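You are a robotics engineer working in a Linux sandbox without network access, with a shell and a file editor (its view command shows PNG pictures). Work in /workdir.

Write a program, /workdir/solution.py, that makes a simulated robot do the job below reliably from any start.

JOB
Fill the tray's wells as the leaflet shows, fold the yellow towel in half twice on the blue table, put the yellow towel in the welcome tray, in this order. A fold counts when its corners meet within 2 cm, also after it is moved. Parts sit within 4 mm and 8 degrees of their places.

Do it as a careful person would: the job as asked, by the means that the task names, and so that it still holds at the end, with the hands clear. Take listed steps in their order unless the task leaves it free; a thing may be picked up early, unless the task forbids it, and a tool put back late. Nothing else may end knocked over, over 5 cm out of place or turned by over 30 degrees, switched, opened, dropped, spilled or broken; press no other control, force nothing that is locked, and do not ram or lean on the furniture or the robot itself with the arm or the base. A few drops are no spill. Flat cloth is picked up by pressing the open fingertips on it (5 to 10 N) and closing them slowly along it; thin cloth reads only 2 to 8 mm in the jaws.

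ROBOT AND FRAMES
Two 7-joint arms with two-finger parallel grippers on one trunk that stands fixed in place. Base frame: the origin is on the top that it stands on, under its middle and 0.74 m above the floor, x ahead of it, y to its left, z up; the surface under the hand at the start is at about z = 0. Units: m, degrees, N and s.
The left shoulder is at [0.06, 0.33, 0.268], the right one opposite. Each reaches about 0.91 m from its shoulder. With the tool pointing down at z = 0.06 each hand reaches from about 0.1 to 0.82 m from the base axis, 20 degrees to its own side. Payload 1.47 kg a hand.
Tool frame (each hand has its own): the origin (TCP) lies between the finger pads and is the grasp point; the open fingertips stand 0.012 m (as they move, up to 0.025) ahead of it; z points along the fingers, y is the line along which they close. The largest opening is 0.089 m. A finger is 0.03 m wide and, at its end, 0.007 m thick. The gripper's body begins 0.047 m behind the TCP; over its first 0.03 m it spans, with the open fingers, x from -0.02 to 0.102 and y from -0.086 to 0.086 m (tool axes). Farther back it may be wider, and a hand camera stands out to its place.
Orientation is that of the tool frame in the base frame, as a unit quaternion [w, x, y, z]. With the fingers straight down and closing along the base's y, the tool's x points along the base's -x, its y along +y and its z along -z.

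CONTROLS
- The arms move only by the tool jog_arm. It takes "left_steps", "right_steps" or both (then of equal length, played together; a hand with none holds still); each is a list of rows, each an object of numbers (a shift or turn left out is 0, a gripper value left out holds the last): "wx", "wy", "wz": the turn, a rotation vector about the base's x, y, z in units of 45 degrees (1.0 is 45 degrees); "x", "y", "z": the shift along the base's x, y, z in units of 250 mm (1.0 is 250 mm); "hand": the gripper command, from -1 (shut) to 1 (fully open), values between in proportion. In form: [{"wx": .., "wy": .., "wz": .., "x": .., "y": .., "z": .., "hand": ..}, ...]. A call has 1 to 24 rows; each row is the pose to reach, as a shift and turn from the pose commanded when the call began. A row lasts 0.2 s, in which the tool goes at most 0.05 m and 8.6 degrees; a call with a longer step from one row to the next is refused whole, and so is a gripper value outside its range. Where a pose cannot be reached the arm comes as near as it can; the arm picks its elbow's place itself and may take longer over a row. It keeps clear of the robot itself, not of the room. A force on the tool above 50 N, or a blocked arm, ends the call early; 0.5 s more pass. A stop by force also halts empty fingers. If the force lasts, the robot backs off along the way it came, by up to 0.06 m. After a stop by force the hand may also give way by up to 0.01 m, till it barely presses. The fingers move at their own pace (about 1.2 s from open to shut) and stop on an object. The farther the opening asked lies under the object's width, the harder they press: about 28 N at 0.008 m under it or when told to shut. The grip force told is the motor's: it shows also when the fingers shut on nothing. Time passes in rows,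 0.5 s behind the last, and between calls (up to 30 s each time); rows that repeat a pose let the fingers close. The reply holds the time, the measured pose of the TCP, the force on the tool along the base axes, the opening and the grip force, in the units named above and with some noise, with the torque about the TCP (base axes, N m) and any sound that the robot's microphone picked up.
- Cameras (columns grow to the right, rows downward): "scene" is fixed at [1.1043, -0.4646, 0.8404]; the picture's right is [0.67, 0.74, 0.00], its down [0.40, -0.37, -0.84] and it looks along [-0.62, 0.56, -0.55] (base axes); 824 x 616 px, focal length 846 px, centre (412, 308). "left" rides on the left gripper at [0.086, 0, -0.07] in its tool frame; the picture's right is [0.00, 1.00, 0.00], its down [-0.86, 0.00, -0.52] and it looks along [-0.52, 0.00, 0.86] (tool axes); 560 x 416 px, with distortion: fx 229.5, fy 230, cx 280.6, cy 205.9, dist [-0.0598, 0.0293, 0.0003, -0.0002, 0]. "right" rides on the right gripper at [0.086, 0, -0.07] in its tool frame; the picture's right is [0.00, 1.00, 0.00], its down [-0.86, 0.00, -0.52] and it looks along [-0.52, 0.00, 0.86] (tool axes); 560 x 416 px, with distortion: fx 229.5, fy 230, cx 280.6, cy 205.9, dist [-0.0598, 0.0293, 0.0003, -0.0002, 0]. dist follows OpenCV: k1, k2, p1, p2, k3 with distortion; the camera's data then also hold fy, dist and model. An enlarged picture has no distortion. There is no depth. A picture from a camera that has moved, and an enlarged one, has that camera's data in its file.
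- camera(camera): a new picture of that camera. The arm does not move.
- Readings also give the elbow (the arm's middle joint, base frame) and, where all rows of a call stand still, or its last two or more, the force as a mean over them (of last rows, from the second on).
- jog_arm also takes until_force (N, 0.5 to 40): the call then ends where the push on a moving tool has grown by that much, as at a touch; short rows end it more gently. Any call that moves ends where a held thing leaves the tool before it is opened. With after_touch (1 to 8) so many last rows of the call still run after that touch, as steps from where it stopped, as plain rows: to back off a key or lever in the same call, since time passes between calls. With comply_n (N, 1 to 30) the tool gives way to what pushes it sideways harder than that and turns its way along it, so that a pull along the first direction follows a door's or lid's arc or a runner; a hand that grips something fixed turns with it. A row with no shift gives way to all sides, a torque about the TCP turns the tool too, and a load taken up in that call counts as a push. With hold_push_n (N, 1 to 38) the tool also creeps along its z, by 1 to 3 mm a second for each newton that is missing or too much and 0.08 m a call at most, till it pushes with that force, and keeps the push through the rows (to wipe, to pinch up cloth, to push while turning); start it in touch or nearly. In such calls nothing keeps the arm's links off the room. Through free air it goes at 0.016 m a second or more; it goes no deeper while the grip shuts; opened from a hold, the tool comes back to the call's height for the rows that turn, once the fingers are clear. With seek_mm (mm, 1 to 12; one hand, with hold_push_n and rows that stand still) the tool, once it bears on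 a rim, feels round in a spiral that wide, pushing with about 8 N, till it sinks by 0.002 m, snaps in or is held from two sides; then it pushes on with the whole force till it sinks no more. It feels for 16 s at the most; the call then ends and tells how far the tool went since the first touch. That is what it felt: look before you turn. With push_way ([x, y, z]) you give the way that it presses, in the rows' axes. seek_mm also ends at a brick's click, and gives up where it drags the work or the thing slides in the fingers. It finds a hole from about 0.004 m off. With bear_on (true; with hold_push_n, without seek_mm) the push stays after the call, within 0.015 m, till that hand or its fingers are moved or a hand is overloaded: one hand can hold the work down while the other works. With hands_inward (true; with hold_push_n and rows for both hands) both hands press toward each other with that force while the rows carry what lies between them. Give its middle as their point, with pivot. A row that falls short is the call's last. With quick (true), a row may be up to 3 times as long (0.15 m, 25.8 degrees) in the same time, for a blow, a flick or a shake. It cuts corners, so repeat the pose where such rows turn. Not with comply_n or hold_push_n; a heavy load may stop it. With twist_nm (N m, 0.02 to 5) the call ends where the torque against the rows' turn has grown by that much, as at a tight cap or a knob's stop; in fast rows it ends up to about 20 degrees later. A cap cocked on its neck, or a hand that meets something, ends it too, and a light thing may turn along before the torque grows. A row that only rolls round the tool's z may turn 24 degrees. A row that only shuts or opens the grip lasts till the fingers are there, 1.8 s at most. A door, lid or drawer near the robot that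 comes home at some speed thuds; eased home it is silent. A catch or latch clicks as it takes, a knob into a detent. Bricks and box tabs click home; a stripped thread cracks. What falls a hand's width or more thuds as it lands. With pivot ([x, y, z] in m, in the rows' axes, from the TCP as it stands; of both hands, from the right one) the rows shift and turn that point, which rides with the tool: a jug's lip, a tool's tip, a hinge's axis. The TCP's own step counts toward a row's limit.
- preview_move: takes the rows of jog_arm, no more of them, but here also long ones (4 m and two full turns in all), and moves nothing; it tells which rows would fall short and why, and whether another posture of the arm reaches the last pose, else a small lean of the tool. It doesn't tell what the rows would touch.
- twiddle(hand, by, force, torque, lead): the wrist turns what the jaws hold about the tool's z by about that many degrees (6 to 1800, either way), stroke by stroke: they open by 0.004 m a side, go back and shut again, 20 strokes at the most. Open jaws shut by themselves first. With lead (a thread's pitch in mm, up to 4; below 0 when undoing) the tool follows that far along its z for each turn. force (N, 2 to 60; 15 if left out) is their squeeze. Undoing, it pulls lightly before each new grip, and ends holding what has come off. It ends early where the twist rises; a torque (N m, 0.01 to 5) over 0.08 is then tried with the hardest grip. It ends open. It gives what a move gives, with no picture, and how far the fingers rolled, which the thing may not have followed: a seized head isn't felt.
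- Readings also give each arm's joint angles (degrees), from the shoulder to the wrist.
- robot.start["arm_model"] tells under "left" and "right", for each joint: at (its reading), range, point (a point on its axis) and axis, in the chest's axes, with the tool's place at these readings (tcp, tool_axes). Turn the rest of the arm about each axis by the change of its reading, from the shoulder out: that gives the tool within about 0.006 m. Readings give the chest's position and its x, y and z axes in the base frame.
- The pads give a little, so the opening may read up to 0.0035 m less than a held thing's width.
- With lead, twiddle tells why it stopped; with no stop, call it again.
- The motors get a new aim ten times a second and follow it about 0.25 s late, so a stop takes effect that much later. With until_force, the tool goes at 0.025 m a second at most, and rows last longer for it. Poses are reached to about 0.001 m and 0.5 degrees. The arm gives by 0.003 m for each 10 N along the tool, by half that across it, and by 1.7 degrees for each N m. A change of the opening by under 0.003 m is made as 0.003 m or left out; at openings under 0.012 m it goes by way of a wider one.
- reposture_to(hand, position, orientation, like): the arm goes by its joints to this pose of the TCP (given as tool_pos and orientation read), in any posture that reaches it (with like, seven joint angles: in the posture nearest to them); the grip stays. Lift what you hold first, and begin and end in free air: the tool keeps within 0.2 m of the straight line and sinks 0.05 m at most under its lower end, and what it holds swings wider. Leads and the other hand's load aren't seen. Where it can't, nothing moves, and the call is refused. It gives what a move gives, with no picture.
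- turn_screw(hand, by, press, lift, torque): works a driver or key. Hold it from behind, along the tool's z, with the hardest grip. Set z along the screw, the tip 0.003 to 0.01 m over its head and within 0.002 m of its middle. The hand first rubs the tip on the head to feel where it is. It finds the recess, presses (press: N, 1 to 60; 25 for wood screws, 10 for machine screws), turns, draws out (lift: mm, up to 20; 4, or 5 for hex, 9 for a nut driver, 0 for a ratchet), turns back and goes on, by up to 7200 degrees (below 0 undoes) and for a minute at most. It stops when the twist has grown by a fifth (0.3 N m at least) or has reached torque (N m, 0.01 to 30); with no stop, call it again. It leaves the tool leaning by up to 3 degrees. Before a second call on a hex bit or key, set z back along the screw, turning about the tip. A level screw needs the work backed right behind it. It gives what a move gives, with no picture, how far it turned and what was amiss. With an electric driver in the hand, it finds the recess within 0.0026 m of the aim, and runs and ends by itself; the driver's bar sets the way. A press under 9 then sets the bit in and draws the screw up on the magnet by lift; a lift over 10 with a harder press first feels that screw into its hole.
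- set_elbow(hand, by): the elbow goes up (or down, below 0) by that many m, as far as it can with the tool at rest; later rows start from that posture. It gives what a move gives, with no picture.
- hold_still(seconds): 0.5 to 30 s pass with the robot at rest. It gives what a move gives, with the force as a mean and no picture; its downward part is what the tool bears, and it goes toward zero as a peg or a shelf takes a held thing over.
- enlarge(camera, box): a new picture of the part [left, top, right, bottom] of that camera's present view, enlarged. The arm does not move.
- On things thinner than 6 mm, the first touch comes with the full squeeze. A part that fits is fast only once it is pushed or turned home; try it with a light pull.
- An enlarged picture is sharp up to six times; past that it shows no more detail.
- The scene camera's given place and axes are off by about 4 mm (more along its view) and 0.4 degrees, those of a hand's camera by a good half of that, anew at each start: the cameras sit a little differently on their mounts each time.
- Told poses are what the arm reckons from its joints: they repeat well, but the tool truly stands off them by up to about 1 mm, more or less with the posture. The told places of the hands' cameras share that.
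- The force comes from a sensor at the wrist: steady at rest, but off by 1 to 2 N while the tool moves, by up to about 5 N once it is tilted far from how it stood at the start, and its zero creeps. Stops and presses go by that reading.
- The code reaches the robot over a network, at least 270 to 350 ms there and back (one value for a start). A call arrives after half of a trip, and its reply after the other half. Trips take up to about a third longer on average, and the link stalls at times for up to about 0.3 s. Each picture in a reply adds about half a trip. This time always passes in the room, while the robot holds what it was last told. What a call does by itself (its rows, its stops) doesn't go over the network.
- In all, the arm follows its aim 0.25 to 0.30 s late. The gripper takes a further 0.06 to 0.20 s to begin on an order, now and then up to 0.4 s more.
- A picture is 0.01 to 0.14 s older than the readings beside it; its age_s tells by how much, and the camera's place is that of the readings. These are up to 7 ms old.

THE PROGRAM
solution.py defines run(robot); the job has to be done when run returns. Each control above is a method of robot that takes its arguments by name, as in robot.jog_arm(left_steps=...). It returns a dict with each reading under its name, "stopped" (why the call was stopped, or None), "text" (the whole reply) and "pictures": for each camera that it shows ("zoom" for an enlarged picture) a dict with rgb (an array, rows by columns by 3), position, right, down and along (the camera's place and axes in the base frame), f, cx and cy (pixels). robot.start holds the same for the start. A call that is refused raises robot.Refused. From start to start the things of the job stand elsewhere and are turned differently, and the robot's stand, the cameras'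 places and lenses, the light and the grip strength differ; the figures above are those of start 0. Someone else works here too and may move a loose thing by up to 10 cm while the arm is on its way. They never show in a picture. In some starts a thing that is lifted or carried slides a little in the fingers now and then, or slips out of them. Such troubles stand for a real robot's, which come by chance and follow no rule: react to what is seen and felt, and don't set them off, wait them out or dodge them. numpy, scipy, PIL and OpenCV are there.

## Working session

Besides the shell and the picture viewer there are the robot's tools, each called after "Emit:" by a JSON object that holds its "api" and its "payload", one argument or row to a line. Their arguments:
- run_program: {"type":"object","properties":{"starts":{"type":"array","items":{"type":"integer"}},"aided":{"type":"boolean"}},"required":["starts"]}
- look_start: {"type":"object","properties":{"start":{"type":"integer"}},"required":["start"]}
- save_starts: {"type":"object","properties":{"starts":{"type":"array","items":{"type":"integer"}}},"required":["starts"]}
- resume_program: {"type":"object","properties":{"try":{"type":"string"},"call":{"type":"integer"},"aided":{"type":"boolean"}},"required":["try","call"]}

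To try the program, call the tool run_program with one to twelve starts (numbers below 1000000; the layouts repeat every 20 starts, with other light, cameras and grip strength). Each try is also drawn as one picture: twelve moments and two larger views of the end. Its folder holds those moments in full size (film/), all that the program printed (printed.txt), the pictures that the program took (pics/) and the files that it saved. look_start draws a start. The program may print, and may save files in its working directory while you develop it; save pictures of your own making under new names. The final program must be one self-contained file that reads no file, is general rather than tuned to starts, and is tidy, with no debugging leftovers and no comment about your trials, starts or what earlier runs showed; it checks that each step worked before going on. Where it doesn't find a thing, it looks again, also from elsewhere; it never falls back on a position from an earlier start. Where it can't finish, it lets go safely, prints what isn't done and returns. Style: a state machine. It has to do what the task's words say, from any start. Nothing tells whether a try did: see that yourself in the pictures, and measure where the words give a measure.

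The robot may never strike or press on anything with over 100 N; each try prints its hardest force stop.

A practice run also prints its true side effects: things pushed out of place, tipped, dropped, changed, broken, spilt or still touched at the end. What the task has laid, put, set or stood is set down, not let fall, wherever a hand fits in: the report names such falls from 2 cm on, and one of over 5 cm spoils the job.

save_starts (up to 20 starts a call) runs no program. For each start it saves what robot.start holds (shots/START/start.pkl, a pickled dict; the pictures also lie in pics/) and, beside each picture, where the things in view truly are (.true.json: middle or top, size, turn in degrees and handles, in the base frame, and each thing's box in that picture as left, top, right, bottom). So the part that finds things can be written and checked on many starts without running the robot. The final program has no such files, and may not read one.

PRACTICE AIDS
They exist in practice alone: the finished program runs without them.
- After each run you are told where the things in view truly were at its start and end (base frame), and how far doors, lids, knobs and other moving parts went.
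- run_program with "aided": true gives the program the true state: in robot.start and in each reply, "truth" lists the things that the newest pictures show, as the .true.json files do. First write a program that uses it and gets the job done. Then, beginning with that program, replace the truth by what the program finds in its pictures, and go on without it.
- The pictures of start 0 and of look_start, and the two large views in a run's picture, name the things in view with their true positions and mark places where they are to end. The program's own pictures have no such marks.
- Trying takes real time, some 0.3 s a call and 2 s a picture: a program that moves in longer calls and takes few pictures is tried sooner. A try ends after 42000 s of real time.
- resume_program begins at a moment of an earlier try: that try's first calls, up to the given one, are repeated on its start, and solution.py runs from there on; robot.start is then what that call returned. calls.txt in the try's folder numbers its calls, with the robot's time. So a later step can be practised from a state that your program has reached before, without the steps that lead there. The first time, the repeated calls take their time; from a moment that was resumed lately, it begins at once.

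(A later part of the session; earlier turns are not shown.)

```bash
cd /workdir; ls; ls dev; wc -l dev/*.py; cat dev/p1_motion.py
```

```text
dev
pics
runs
shots
solution.py
start0
view
__pycache__
dat.py
dbg.py
kin.py
lg
lib0.py
lying.pkl
mont.py
mounts.pkl
mounts2.pkl
p1_motion.py
p2_view.py
p3_things.py
p3b_fit.py
p3c_find.py
p4_plan.py
prevq.pkl
t1.py
t10.py
t11.py
t12.py
t13.py
t14.py
t15.py
t16.py
t17.py
t18.py
t2.py
t3.py
t4.py
t5.py
t6.py
t7.py
t8.py
t9.py
tl.py
x1.py
x2.py
x3.py
   40 dev/dat.py
   34 dev/dbg.py
   29 dev/kin.py
   99 dev/lib0.py
   10 dev/mont.py
  388 dev/p1_motion.py
  143 dev/p2_view.py
   95 dev/p3_things.py
  154 dev/p3b_fit.py
  158 dev/p3c_find.py
  122 dev/p4_plan.py
   10 dev/t1.py
   39 dev/t10.py
   35 dev/t11.py
   10 dev/t12.py
    8 dev/t13.py
   45 dev/t14.py
   24 dev/t15.py
    9 dev/t16.py
   13 dev/t17.py
   11 dev/t18.py
   28 dev/t2.py
   10 dev/t3.py
   20 dev/t4.py
   28 dev/t5.py
    6 dev/t6.py
   18 dev/t7.py
   24 dev/t8.py
   20 dev/t9.py
   18 dev/tl.py
   21 dev/x1.py
   56 dev/x2.py
   35 dev/x3.py
 1760 total
import copy
import itertools
from collections import namedtuple

import cv2
import numpy as np
from scipy import ndimage
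from scipy.optimize import least_squares
from scipy.spatial import ConvexHull
from scipy.spatial.transform import Rotation

# ----------------------------------------------------------------------------
# Geometry
# ----------------------------------------------------------------------------

HANDS = ("left", "right")
SIDE = {"left": 1.0, "right": -1.0}
SHOULDER = {"left": np.array([0.06, 0.33]), "right": np.array([0.06, -0.33])}
FULL_OPENING = 0.089
ELBOW_MIN_X = -0.03          # farther back, the elbow would meet the wall
UP = np.array([0.0, 0.0, 1.0])

Pose = namedtuple("Pose", "p R")


class Setback(Exception):
    """A step did not work; the state machine looks again and retries."""


def wrap(angle, period=360.0):
    return (angle + period / 2) % period - period / 2


def heading(v):
    return float(np.degrees(np.arctan2(v[1], v[0])))


def direction(angle):
    return np.array([np.cos(np.radians(angle)), np.sin(np.radians(angle))])


def unit(v):
    return np.asarray(v, float) / max(np.linalg.norm(v), 1e-12)


def at(xy, z):
    return np.array([xy[0], xy[1], z], float)


def turn(vector):
    """Rotation matrix of a rotation vector in degrees."""
    return Rotation.from_rotvec(vector, degrees=True).as_matrix()


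def turn_between(R0, R1):
    """Rotation vector (degrees) that takes orientation R0 to R1."""
    return Rotation.from_matrix(R1 @ R0.T).as_rotvec(degrees=True)


def downward(yaw, pitch=0.0, roll=0.0):
    """Fingers down, the camera side (tool x) toward yaw; pitch swings the tips to that side."""
    c, s = direction(yaw)
    level = np.array([[c, s, 0.0], [s, -c, 0.0], [0.0, 0.0, -1.0]])
    return level @ turn([0.0, pitch, 0.0]) @ turn([roll, 0.0, 0.0])


def compose(a, b):
    return Pose(a.p + a.R @ b.p, a.R @ b.R)


def inverse(a):
    return Pose(-a.R.T @ a.p, a.R.T)


def placed(pose, points):
    return pose.p + np.asarray(points) @ pose.R.T


def standing(p, yaw):
    return Pose(np.asarray(p, float), turn([0.0, 0.0, yaw]))


def raised(pose, by):
    return Pose(pose.p + by * UP, pose.R)


def azimuth(hand, p):
    return heading(np.asarray(p)[:2] - SHOULDER[hand])


def tip_reach(opening):
    """How far the fingertips stand ahead of the TCP at this opening."""
    sine = -0.151 + opening / 0.11
    return 0.025 - 0.055 * (0.9885 - np.sqrt(1 - sine ** 2))


def rows_between(a, b, step):
    angle = np.linalg.norm(turn_between(a.R, b.R))
    return max(1, int(np.ceil(max(np.linalg.norm(b.p - a.p) / step, angle / 7.5))))


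def line(a, b, step=0.04, rows=None):
    """Poses along the straight way from a to b, without a."""
    rows = rows or rows_between(a, b, step)
    spin = turn_between(a.R, b.R)
    return [Pose(a.p + (b.p - a.p) * k / rows, turn(spin * k / rows) @ a.R) for k in range(1, rows + 1)]


def polyline(poses, step=0.04):
    return [pose for a, b in zip(poses, poses[1:]) for pose in line(a, b, step)]


def arc(hand, a, b, bulge=0.0):
    """A way from a to b round the shoulder that never winds the wrist past its stop."""
    def polar(pose):
        lean = Rotation.align_vectors([pose.R[:, 2]], [-UP])[0]
        angle = azimuth(hand, pose.p)
        wrist = wrap(heading(lean.inv().apply(pose.R[:, 0])) - angle)
        radius = np.linalg.norm(pose.p[:2] - SHOULDER[hand])
        return np.array([angle, radius, pose.p[2], wrist, *lean.as_rotvec(degrees=True)])

    first, last = polar(a), polar(b)

    def pose_at(u):
        c = first + (last - first) * u
        radius = c[1] + max(0.0, bulge - c[1]) * min(1.0, 4 * u, 4 * (1 - u))
        return Pose(at(SHOULDER[hand] + radius * direction(c[0]), c[2]), turn(c[4:]) @ downward(c[0] + c[3]))

    fine = [pose_at(u) for u in np.linspace(0, 1, 41)]
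    effort = [max(np.linalg.norm(n.p - m.p) / 0.045, np.linalg.norm(turn_between(m.R, n.R)) / 7.5, 1e-6)
              for m, n in zip(fine, fine[1:])]
    total = np.concatenate([[0.0], np.cumsum(effort)])
    marks = np.linspace(0, total[-1], int(np.ceil(total[-1])) + 1)[1:]
    return [pose_at(u) for u in np.interp(marks, total, np.linspace(0, 1, 41))]


# ----------------------------------------------------------------------------
# Arms
# ----------------------------------------------------------------------------

# Balls (x, y, z, radius; tool frame) that cover the gripper's body, its camera and the wrist.
HAND_BALLS = np.array([[0.0, 0.0, -0.085, 0.04], [0.0, 0.0, -0.14, 0.047], [0.0, 0.0, -0.2, 0.048],
                       [0.0, 0.0, -0.255, 0.052], [0.078, 0.0, -0.072, 0.026], [-0.038, 0.0, -0.11, 0.028],
                       [0.0, 0.052, -0.062, 0.024], [0.0, -0.052, -0.062, 0.024]])


def pillar_gaps(points, pillars):
    """Distances of points from upright cylinders (x, y, radius, top) that stand on the table."""
    across = np.linalg.norm(points[..., None, :2] - pillars[:, :2], axis=-1) - pillars[:, 2]
    above = points[..., None, 2] - pillars[:, 3]
    return np.where(above > 0, np.hypot(np.maximum(across, 0.0), above), across).min(-1)


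def furniture_gaps(points):
    """Distances of points from the table, the wall, the arms' bases, the camera post and the leaflet."""
    x, y, z = np.moveaxis(points, -1, 0)
    feet = np.array([[0.02, 0.0, 0.043, 0.1], [*SHOULDER["left"], 0.052, 0.32], [*SHOULDER["right"], 0.052, 0.32],
                     [*SHOULDER["left"], 0.066, 0.012], [*SHOULDER["right"], 0.066, 0.012]])
    post = np.hypot(x - 0.018 + 0.16 * z, y) - 0.017
    leaflet = np.maximum(0.834 * (x - 0.047) + 0.551 * z, 0.39 - y)
    return np.min([z, x + 0.17, pillar_gaps(points, feet), post, leaflet], 0)


class ArmModel:
    """Foresees an arm's joints along a path, for many postures at once."""

    def __init__(self, hand, model, chest):
        self.hand = hand
        self.zero = np.array(model["at"])
        self.limits = np.array(model["range"])
        self.points = np.array(model["point"]) + chest
        self.axes = np.array([unit(axis) for axis in model["axis"]])
        self.tcp = np.array(model["tcp"]) + chest
        self.tool = Rotation.from_matrix(np.array(model["tool_axes"]).T).as_matrix()
        self.cross = np.array([np.cross(np.eye(3), axis) for axis in self.axes])

    def forward(self, q):
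        """Joint points, joint axes, TCP and tool orientation for postures q (n by 7)."""
        angles = np.radians(q - self.zero)[:, :, None, None]
        spins = np.eye(3) + np.sin(angles) * self.cross + (1 - np.cos(angles)) * (self.cross @ self.cross)
        R, shift = np.tile(np.eye(3), (len(q), 1, 1)), np.zeros((len(q), 3))
        points, axes = [], []
        for j in range(7):
            points.append(R @ self.points[j] + shift)
            axes.append(R @ self.axes[j])
            R = R @ spins[:, j]
            shift = points[-1] - R @ self.points[j]
        return np.stack(points, 1), np.stack(axes, 1), R @ self.tcp + shift, R @ self.tool

    def solve(self, q, pose, rounds=2, keep_first=False):
        """Least joint motion from q toward the pose, as the arm itself moves; also the miss."""
        q = q.copy()
        for done in range(rounds + 1):
            points, axes, tcp, R = self.forward(q)
            error = np.hstack([pose.p - tcp, Rotation.from_matrix(pose.R @ R.transpose(0, 2, 1)).as_rotvec()])
            if done == rounds:
                return q, np.linalg.norm(error * [1, 1, 1, 0.1, 0.1, 0.1], axis=1)
            Jt = np.concatenate([np.cross(axes, tcp[:, None] - points), axes], 2)
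            if keep_first:
                Jt[:, 0] = 0.0
            gram = Jt.transpose(0, 2, 1) @ Jt + 1e-6 * np.eye(6)
            step = np.degrees(Jt @ np.linalg.solve(gram, error[..., None]))[..., 0]
            q += step / np.maximum(1.0, np.abs(step).max(1, keepdims=True) / 25.0)

    def margin(self, q):
        """Room (m) left to the furniture and the joint stops; below 0 there is none."""
        points, axes, tcp, R = self.forward(q)
        elbow, wrist = points[:, 3], points[:, 5]
        hand = furniture_gaps(tcp[:, None] + HAND_BALLS[:, :3] @ R.transpose(0, 2, 1)) - HAND_BALLS[:, 3]
        forearm = furniture_gaps(wrist[:, None] + np.arange(0.0, 0.31, 0.06)[:, None] * axes[:, None, 4]) - 0.058
        room = 2 * np.minimum(hand.min(1), forearm.min(1)) - 0.012
        wall = np.minimum(elbow[:, 0] - ELBOW_MIN_X, points[:, 2, 0] - ELBOW_MIN_X + 0.04)
        post = np.hypot(elbow[:, 0] - 0.02 + 0.16 * elbow[:, 2], elbow[:, 1]) - 0.085
        stops = np.minimum(q - self.limits[:, 0], self.limits[:, 1] - q).min(1)
        stretch = q[:, 3] - 32.0
        height = elbow[:, 2] - np.where(elbow[:, 1] > 0.4, 0.38, 0.28)
        return np.min([room, wall, post, height, (stops - 1.5) * 0.004, stretch * 0.002], 0)

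    def postures(self, pose):
        """Elbow-up postures that reach the pose, with the elbow swung to various sides."""
        sign = -SIDE[self.hand]
        toward = azimuth(self.hand, pose.p - 0.25 * pose.R[:, 2])
        swings = np.arange(-105.0, 106.0, 15.0)
        q = np.zeros((len(swings), 7))
        q[:] = [0.0, -15.0, 0.0, 115.0, 0.0, 70.0, -sign * wrap(heading(pose.R[:, 1]) + 90.0 - toward)]
        q[:, 0], q[:, 2] = sign * (toward + swings), -sign * swings * 0.8
        q, miss = self.solve(q, pose, rounds=14, keep_first=True)
        q[:, 6] = wrap(q[:, 6])
        return q[(miss < 0.001) & (self.margin(q) > 0) & (np.abs(q[:, 4]) < 120) & (q[:, 5] > 5)]

    def trace(self, q, path):
        """The postures at the end of a jogged path and the least margin on the way."""
        margin = np.full(len(q), 1.0)
        for pose in path:
            q, miss = self.solve(q, pose)
            margin = np.minimum(margin, np.where(miss < 0.004, self.margin(q), -1.0))
        return q, margin

    def best_posture(self, path, near):
        """The posture at path[0] from which the rest is safest to jog, or None."""
        q = self.postures(path[0])
        if not len(q):
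            return None
        margin = np.minimum(self.margin(q), self.trace(q, path[1:])[1])
        merit = np.minimum(margin, 0.04) - 5e-5 * np.abs(q - near).sum(1) - 1e-4 * np.abs(q[:, 4])
        merit[margin <= 0] = -np.inf
        return q[np.argmax(merit)] if np.isfinite(merit.max()) else None

    def joint_route(self, q0, q1):
        """Postures to pass on a joint move from q0 to q1 that stays high and off the wall."""
        ends = self.forward(np.array([q0, q1]))[2]
        floor = ends[:, 2].min() - 0.025
        vias = []
        for q, p in zip((q0, q1), ends):
            angle = np.clip(azimuth(self.hand, p), -60.0, 60.0)
            pose = Pose(at(SHOULDER[self.hand] + 0.44 * direction(angle), ends[:, 2].max() + 0.03),
                        downward(angle + SIDE[self.hand] * np.clip(q[6], -150, 150)))
            options = self.postures(pose)
            vias.append([options[np.argmin(np.abs(options - q).sum(1))]] if len(options) else [])
        for stops in ([], vias[0], vias[1], vias[0] + vias[1]):
            route, allowed = [], min(0.0, self.margin(q0[None])[0]) - 0.004
            for a, b in zip([q0] + stops, stops + [q1]):
                q = np.linspace(a, b, 17)
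                tcp = self.forward(q)[2]
                if self.margin(q).min() < allowed or tcp[:, 2].min() < floor:
                    break
                wide = np.linalg.norm(tcp - np.linspace(tcp[0], tcp[-1], 17), axis=1).max() > 0.15
                route += [q[8], b] if wide else [b]
            else:
                return route
        return None


class Body:
    """The robot's controls, in base-frame poses and openings."""

    def __init__(self, robot):
        self.robot = robot
        self.state = robot.start
        chest = np.array(robot.start["chest position"])
        self.arms = {hand: ArmModel(hand, robot.start["arm_model"][hand], chest) for hand in HANDS}

    def call(self, control, **arguments):
        try:
            reply = getattr(self.robot, control)(**arguments)
        except self.robot.Refused as refusal:
            raise Setback(f"{control} was refused: {refusal}") from None
        if "left_tool_pos" in reply:
            self.state = reply
        return reply

    def pose(self, hand):
        w, x, y, z = self.state[hand + "_orientation"]
        return Pose(np.array(self.state[hand + "_tool_pos"]), Rotation.from_quat([x, y, z, w]).as_matrix())

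    def joints(self, hand):
        return np.array(self.state[hand + "_joint angles"])

    def opening(self, hand):
        return self.state[hand + "_opening"]

    def force(self, hand):
        return np.array(self.state[hand + "_ft_force"])

    def rows(self, hand, path, opening=None):
        here, rows = self.pose(hand), []
        for pose in path:
            values = np.concatenate([(pose.p - here.p) / 0.25, turn_between(here.R, pose.R) / 45.0])
            rows.append(dict(zip(("x", "y", "z", "wx", "wy", "wz"), values.tolist())))
            if opening is not None:
                rows[-1]["hand"] = self.grip_value(opening)
        return rows

    @staticmethod
    def grip_value(opening):
        return float(np.clip(2 * opening / FULL_OPENING - 1, -1, 1))

    def jog(self, paths, opening=None, **options):
        """Plays the hands' paths together. True if an until_force touch ended them."""
        length = max(len(path) for path in paths.values())
        paths = {hand: path + path[-1:] * (length - len(path)) for hand, path in paths.items()}
        for first in range(0, length, 23):
            steps = {}
            for hand, path in paths.items():
                part = path[first:first + 23]
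                lead_in = line(self.pose(hand), part[0], step=0.049)[:-1]
                steps[hand + "_steps"] = self.rows(hand, lead_in[:1] + part, opening)
            longest = max(map(len, steps.values()))
            steps = {key: rows + rows[-1:] * (longest - len(rows)) for key, rows in steps.items()}
            stopped = self.call("jog_arm", **steps, **options)["stopped"]
            if stopped and "until_force" in options and "as was asked" in stopped:
                return True
            if stopped:
                raise Setback(stopped.split(";")[0])
            for hand, path in paths.items():
                if np.linalg.norm(self.pose(hand).p - path[first:first + 23][-1].p) > 0.012:
                    raise Setback(f"the {hand} hand fell short of its aim")
        return False

    def move(self, targets, opening=None, step=0.04, **options):
        """Straight moves of one or both hands that end together."""
        rows = max(rows_between(self.pose(hand), pose, step) for hand, pose in targets.items())
        paths = {hand: line(self.pose(hand), pose, rows=rows) for hand, pose in targets.items()}
        return self.jog(paths, opening, **options)

    def shifted(self, hand, shift):
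        here = self.pose(hand)
        return Pose(here.p + shift, here.R)

    def grip(self, hands, opening):
        self.call("jog_arm", **{hand + "_steps": [{"hand": self.grip_value(opening)}] for hand in hands})

    def can_do(self, hand, path):
        return self.arms[hand].best_posture(path, self.joints(hand)) is not None

    def travel(self, plans, opening=None):
        """Takes each hand through free air to plan[0], in a posture fit for the rest of its plan."""
        paths = {}
        for hand, plan in plans.items():
            arm, q = self.arms[hand], self.joints(hand)[None]
            allowed = min(0.0, arm.margin(q)[0]) - 0.003
            for bulge in (0.0, 0.42):
                path = arc(hand, self.pose(hand), plan[0], bulge)
                end, margin = arm.trace(q, path)
                if margin[0] > allowed and arm.trace(end, plan)[1][0] > 0.003:
                    paths[hand] = path
                    break
            else:
                self.reposture(hand, plan)
                if opening is not None:
                    paths[hand] = plan[:1]
        if paths:
            self.jog(paths, opening)

    def reposture(self, hand, plan):
        arm = self.arms[hand]
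        goal = arm.best_posture(plan, self.joints(hand))
        route = None if goal is None else arm.joint_route(self.joints(hand), goal)
        if route is None:
            raise Setback(f"the {hand} arm has no safe way there")
        _, _, tcps, turns = arm.forward(np.array(route))
        poses = [Pose(p, R) for p, R in zip(tcps[:-1], turns[:-1])] + plan[:1]
        for q, pose in zip(route, poses):
            x, y, z, w = Rotation.from_matrix(pose.R).as_quat().tolist()
            reply = self.call("reposture_to", hand=hand, position=pose.p.tolist(),
                              orientation=[w, x, y, z], like=q.tolist())
            if reply["stopped"]:
                raise Setback(reply["stopped"].split(";")[0])
```

```bash
cd /workdir; cat dev/p2_view.py; cat dev/x1.py; cat dev/dbg.py; cat dev/lg
```

```text
from p1_motion import *
#<
# ----------------------------------------------------------------------------
# Pictures
# ----------------------------------------------------------------------------

TABLE_FRONT = 0.51
CAMERA_IN_TOOL = np.array([0.086, 0.0, -0.07])


class Grid:
    """A raster on a level plane: columns along u, rows along v (u turned left)."""

    def __init__(self, middle, size, cell, angle=0.0):
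        self.cell = cell
        self.axes = np.array([direction(angle), direction(angle + 90.0)])
        self.shape = (int(size[1] / cell) + 1, int(size[0] / cell) + 1)
        self.origin = np.asarray(middle, float)[:2] - (np.array(self.shape[::-1]) - 1) * cell / 2 @ self.axes

    def to_xy(self, cells):
        return self.origin + np.asarray(cells, float) * self.cell @ self.axes

    def to_cell(self, xy):
        return (np.asarray(xy, float)[..., :2] - self.origin) @ self.axes.T / self.cell

    def points(self, z):
        xy = self.to_xy(np.stack(np.meshgrid(np.arange(self.shape[1]), np.arange(self.shape[0])), -1))
        return np.dstack([xy, np.full(self.shape, z)])

    def read(self, raster, xy):
        cells = self.to_cell(xy)
        return ndimage.map_coordinates(raster.astype(np.float32), [cells[..., 1], cells[..., 0]], order=1)


class View:
    """A picture with its camera. Colours are told relative to the table's blue."""

    def __init__(self, picture, mount=None, table_colour=None):
        self.told_position = np.array(picture["position"], float)
        told = np.array([picture["right"], picture["down"], picture["along"]], float)
        self.told_axes = Rotation.from_matrix(told).as_matrix()
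        self.focal = np.array([picture["f"], picture.get("fy", picture["f"])])
        self.centre = np.array([picture["cx"], picture["cy"]])
        self.dist = picture.get("dist")
        self.remount(np.zeros(6) if mount is None else mount)
        self.rgb = cv2.GaussianBlur(picture["rgb"].astype(np.float32), (0, 0), 0.7) + 4.0
        self.size = np.array(self.rgb.shape[1::-1])
        self.table_colour = self.find_table_colour() if table_colour is None else table_colour
        self.shades = (self.rgb / self.table_colour.mean()).astype(np.float32)
        red, green, blue = np.moveaxis(np.log(self.rgb / self.table_colour), 2, 0)
        # warmth, greenness and lightness; all three are 0 on the table
        self.tones = np.dstack([red - blue, green - (red + blue) / 2, (red + green + blue) / 3]).astype(np.float32)
        self.likeness = {}

    def colour(self, *names):
        """For each pixel, how well it fits any of these colours."""
        if names not in self.likeness:
            self.likeness[names] = np.max([COLOURS[name](*np.moveaxis(self.tones, 2, 0)) for name in names], 0)
        return self.likeness[names]

    def remount(self, mount):
        """Corrects the told camera place by a shift (m) and a turn (degrees) in its own axes."""
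        self.position = self.told_position + mount[:3] @ self.told_axes
        self.axes = turn(mount[3:]) @ self.told_axes

    def find_table_colour(self):
        spots = Grid((0.25, 0.25), (0.5, 1.2), 0.008).points(0.0).reshape(-1, 3)
        colours = self.sample(self.rgb, spots[self.sees(spots)])
        colours = colours[(colours[:, 2] > 1.1 * colours[:, 0]) & (colours[:, 2] > 50)]
        return np.median(colours, 0) if len(colours) > 20 else np.array([108.0, 131.0, 151.0])

    def project(self, points):
        local = (np.asarray(points, float) - self.position) @ self.axes.T
        plane = local[..., :2] / np.maximum(local[..., 2:], 1e-3)
        if self.dist is not None:
            k1, k2, p1, p2, k3 = self.dist
            x, y = plane[..., 0], plane[..., 1]
            r = np.minimum(x * x + y * y, 4.0)
            plane = np.stack([x * k + 2 * p1 * x * y + p2 * (r + 2 * x * x),
                              y * k + p1 * (r + 2 * y * y) + 2 * p2 * x * y], -1)
        return plane * self.focal + self.centre - 0.5

    def rays(self, pixels):
        plane = (np.asarray(pixels, float) + 0.5 - self.centre) / self.focal
        if self.dist is not None:
            plane = cv2.undistortPoints(plane.reshape(-1, 1, 2), np.eye(3), np.array(self.dist, float)).reshape(plane.shape)
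        return np.concatenate([plane, np.ones(plane.shape[:-1] + (1,))], -1) @ self.axes

    def on_level(self, pixels, z):
        rays = self.rays(pixels)
        return self.position + rays * ((z - self.position[2]) / np.minimum(rays[..., 2:], -1e-3))

    def sees(self, points, border=2):
        pixels = self.project(points)
        ahead = (np.asarray(points) - self.position) @ self.axes[2] > 0.02
        return ahead & np.all((pixels >= border) & (pixels <= self.size - 1 - border), -1)

    @staticmethod
    def read(image, pixels):
        flat = np.clip(pixels, -1e4, 1e4).astype(np.float32).reshape(-1, 2)
        padded = np.zeros((-(-max(len(flat), 1) // 1024) * 1024, 2), np.float32)
        padded[:len(flat)] = flat
        values = cv2.remap(image, padded.reshape(-1, 1024, 2), None, cv2.INTER_LINEAR, borderMode=cv2.BORDER_REPLICATE)
        return values.reshape(len(padded), -1)[:len(flat)].reshape(pixels.shape[:-1] + image.shape[2:])

    def sample(self, image, points):
        return self.read(image, self.project(points))


def ramp(values, zero, one):
    return np.clip((values - zero) / (one - zero), 0.0, 1.0)


def band(values, low, high, soft):
    return ramp(values, low - soft, low) * ramp(values, high + soft, high)


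# How well a pixel's warmth w, greenness g and lightness l fit each colour, from 0 to 1.
COLOURS = {
    "blue": lambda w, g, l: ramp(w, 0.3, 0.2) * band(g - 0.3 * np.minimum(w, 0) + 0.05 * np.maximum(l, 0), 0.052, 0.2, 0.025),
    "hollow": lambda w, g, l: COLOURS["blue"](w, g, l) * ramp(l, 0.2, -0.1),
    "green": lambda w, g, l: ramp(g, 0.18, 0.27) * ramp(w, 0.75, 0.6),
    "orange": lambda w, g, l: ramp(w, 1.15, 1.35) * ramp(g, 0.18, 0.11),
    "pink": lambda w, g, l: ramp(g, -0.075, -0.115) * band(w, 0.38, 0.68, 0.12),
    "brown": lambda w, g, l: ramp(g, 0.0, -0.04) * band(w, 0.85, 1.3, 0.2) * ramp(l, 0.2, 0.0),
    "label": lambda w, g, l: band(g, -0.07, 0.03, 0.04) * band(w, 0.33, 0.6, 0.12),
    "white": lambda w, g, l: COLOURS["label"](w, g, l) * ramp(l, -0.5, 0.0),
    "oak": lambda w, g, l: band(w, 0.75, 1.6, 0.15) * band(g, -0.01, 0.11, 0.04),
    "yellow": lambda w, g, l: ramp(w, 0.6, 0.8) * ramp(g - 0.07 * w, 0.04, 0.08),
    "black": lambda w, g, l: ramp(l, -0.8, -1.0) * band(w, 0.1, 0.7, 0.1),
}


def disc(radius):
    return cv2.getStructuringElement(cv2.MORPH_ELLIPSE, (2 * int(radius) + 1,) * 2)


def largest_blob(mask):
    count, labels, stats, _ = cv2.connectedComponentsWithStats(mask.astype(np.uint8))
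    if count < 2:
        return np.zeros(mask.shape, bool)
    return labels == 1 + np.argmax(stats[1:, cv2.CC_STAT_AREA])
from p1_motion import *
from dbg import Spy
def pinch(b,T,g=0.045,push=7,rows=6,z0=0.036,hover=0.09,then=None):
    plans={}
    for h,(xy,yaw) in T.items():
        R=downward(yaw); plans[h]=[Pose(at(xy,hover),R)]+line(Pose(at(xy,hover),R),Pose(at(xy,0.03),R))+(then[h] if then else [])
    b.travel(plans,g)
    b.move({h:Pose(at(xy,z0),downward(yaw)) for h,(xy,yaw) in T.items()})
    b.call('jog_arm',hold_push_n=push,**{h+'_steps':[dict(hand=b.grip_value(g))]*2+[dict(hand=b.grip_value(g*(1-k/rows))) for k in range(1,rows+1)] for h in T})
def both(x,yl,yr,z,pitch=0,roll=0): return {'left':Pose(np.array([x,yl,z]),downward(0,pitch,roll)),'right':Pose(np.array([x,yr,z]),downward(0,pitch,-roll))}
def qpinch(b,T,g=0.045,push=6,rows=4,z0=0.045,hover=0.08,each=False):
    plans={}
    for h,(xy,yaw) in T.items():
        R=downward(yaw); plans[h]=[Pose(at(xy,hover),R)]+line(Pose(at(xy,hover),R),Pose(at(xy,0.03),R))
    b.travel(plans,g)
    b.move({h:Pose(at(xy,z0),downward(yaw)) for h,(xy,yaw) in T.items()})
    for grp in ([[h] for h in T] if each else [list(T)]):
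        b.move({h:Pose(at(T[h][0],0.021),downward(T[h][1])) for h in grp},step=0.005,until_force=push)
    b.call('jog_arm',**{h+'_steps':[dict(hand=b.grip_value(g*(1-k/rows))) for k in range(1,rows+1)] for h in T})
def taut(b,x,z,y0,y1=0.28):
    b.move(both(x,y0,-y0,z)); b.move(both(x,y1,-y1,z),until_force=2.5); return (b.pose('left').p[1]-b.pose('right').p[1])/2-0.003
import time, numpy as np, pickle, json, os
class Spy:
    """dev wrapper: logs every call to log.txt, keeps truth"""
    def __init__(s,robot):
        s._r=robot; s.start=robot.start; s.Refused=robot.Refused; s.t0=time.time(); s.f=open('log.txt','w'); s.truth={}; s.n=0; s.last=robot.start; s._tr(robot.start); s.lastpic=None
    def _tr(s,r):
        for t in r.get('truth') or []: s.truth[t['name']]=t
    def thing(s,n): return next(t for k,t in s.truth.items() if n in k)
    def log(s,*a): print(*a,file=s.f,flush=True)
    def __getattr__(s,name):
        def f(**k):
            s.n+=1
            d={a:(len(v) if a.endswith('steps') else v) for a,v in k.items() if a not in('like','orientation','position')}
            try: r=getattr(s._r,name)(**k)
            except s.Refused as e: s.log(s.n,name,d,'REFUSED',e); raise
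            s._tr(r); x=''
            if 'left_tool_pos' in r:
                s.last=r
                for h in ('left','right'):
                    if h+'_steps' in k or k.get('hand')==h: x+=f" |{h[0]} {r[h+'_tool_pos']} o={r[h+'_opening']} F={r[h+'_ft_force']} e={r[h+'_elbow'][0]:.2f}"
            ex=[l[:150] for l in r['text'].split('\n') if any(w in l for w in ['reach','sound','heard','short','stopped','first touch','hardest'])]
            s.log(f"{s.n} t={s.last['t']:.0f}/{time.time()-s.t0:.0f}",name,d,x,*ex)
            if r.get('pictures') and r.get('truth'):
                import glob
                fs=sorted(glob.glob('pics/*.png'))
                if fs: json.dump(r['truth'],open(fs[-1].replace('.png','.true.json'),'w'))
            return r
        return f
    def towel(s,m='',cam='scene',show=True):
        s.camera(camera=cam); t=s.thing('towel'); C=np.array(t['own_corners'])
        msg=f"[{s.last['t']:.0f}/{time.time()-s.t0:.0f}] {m} C={(C*1000).round().astype(int).tolist()} open={t['lies_open']} top={t['top_z']} o={s.last['left_opening']},{s.last['right_opening']}"
        s.log(msg)
        if show: print(msg,flush=True)
        return C
#!/bin/bash
d=$(ls -d /workdir/runs/${1:-*}* | tail -1)
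grep -vE "camera|^\[" $d/log.txt | sed -E "s/hardest press[^N]*N//; s/'(left|right)_steps': /\1/g; s/stopped in row ([0-9]+) \(([a-z]+) hand\)/STOP \1 \2/; s/the force on the tool changed.*//; s/jog_arm //" | cut -c1-${2:-230}
```

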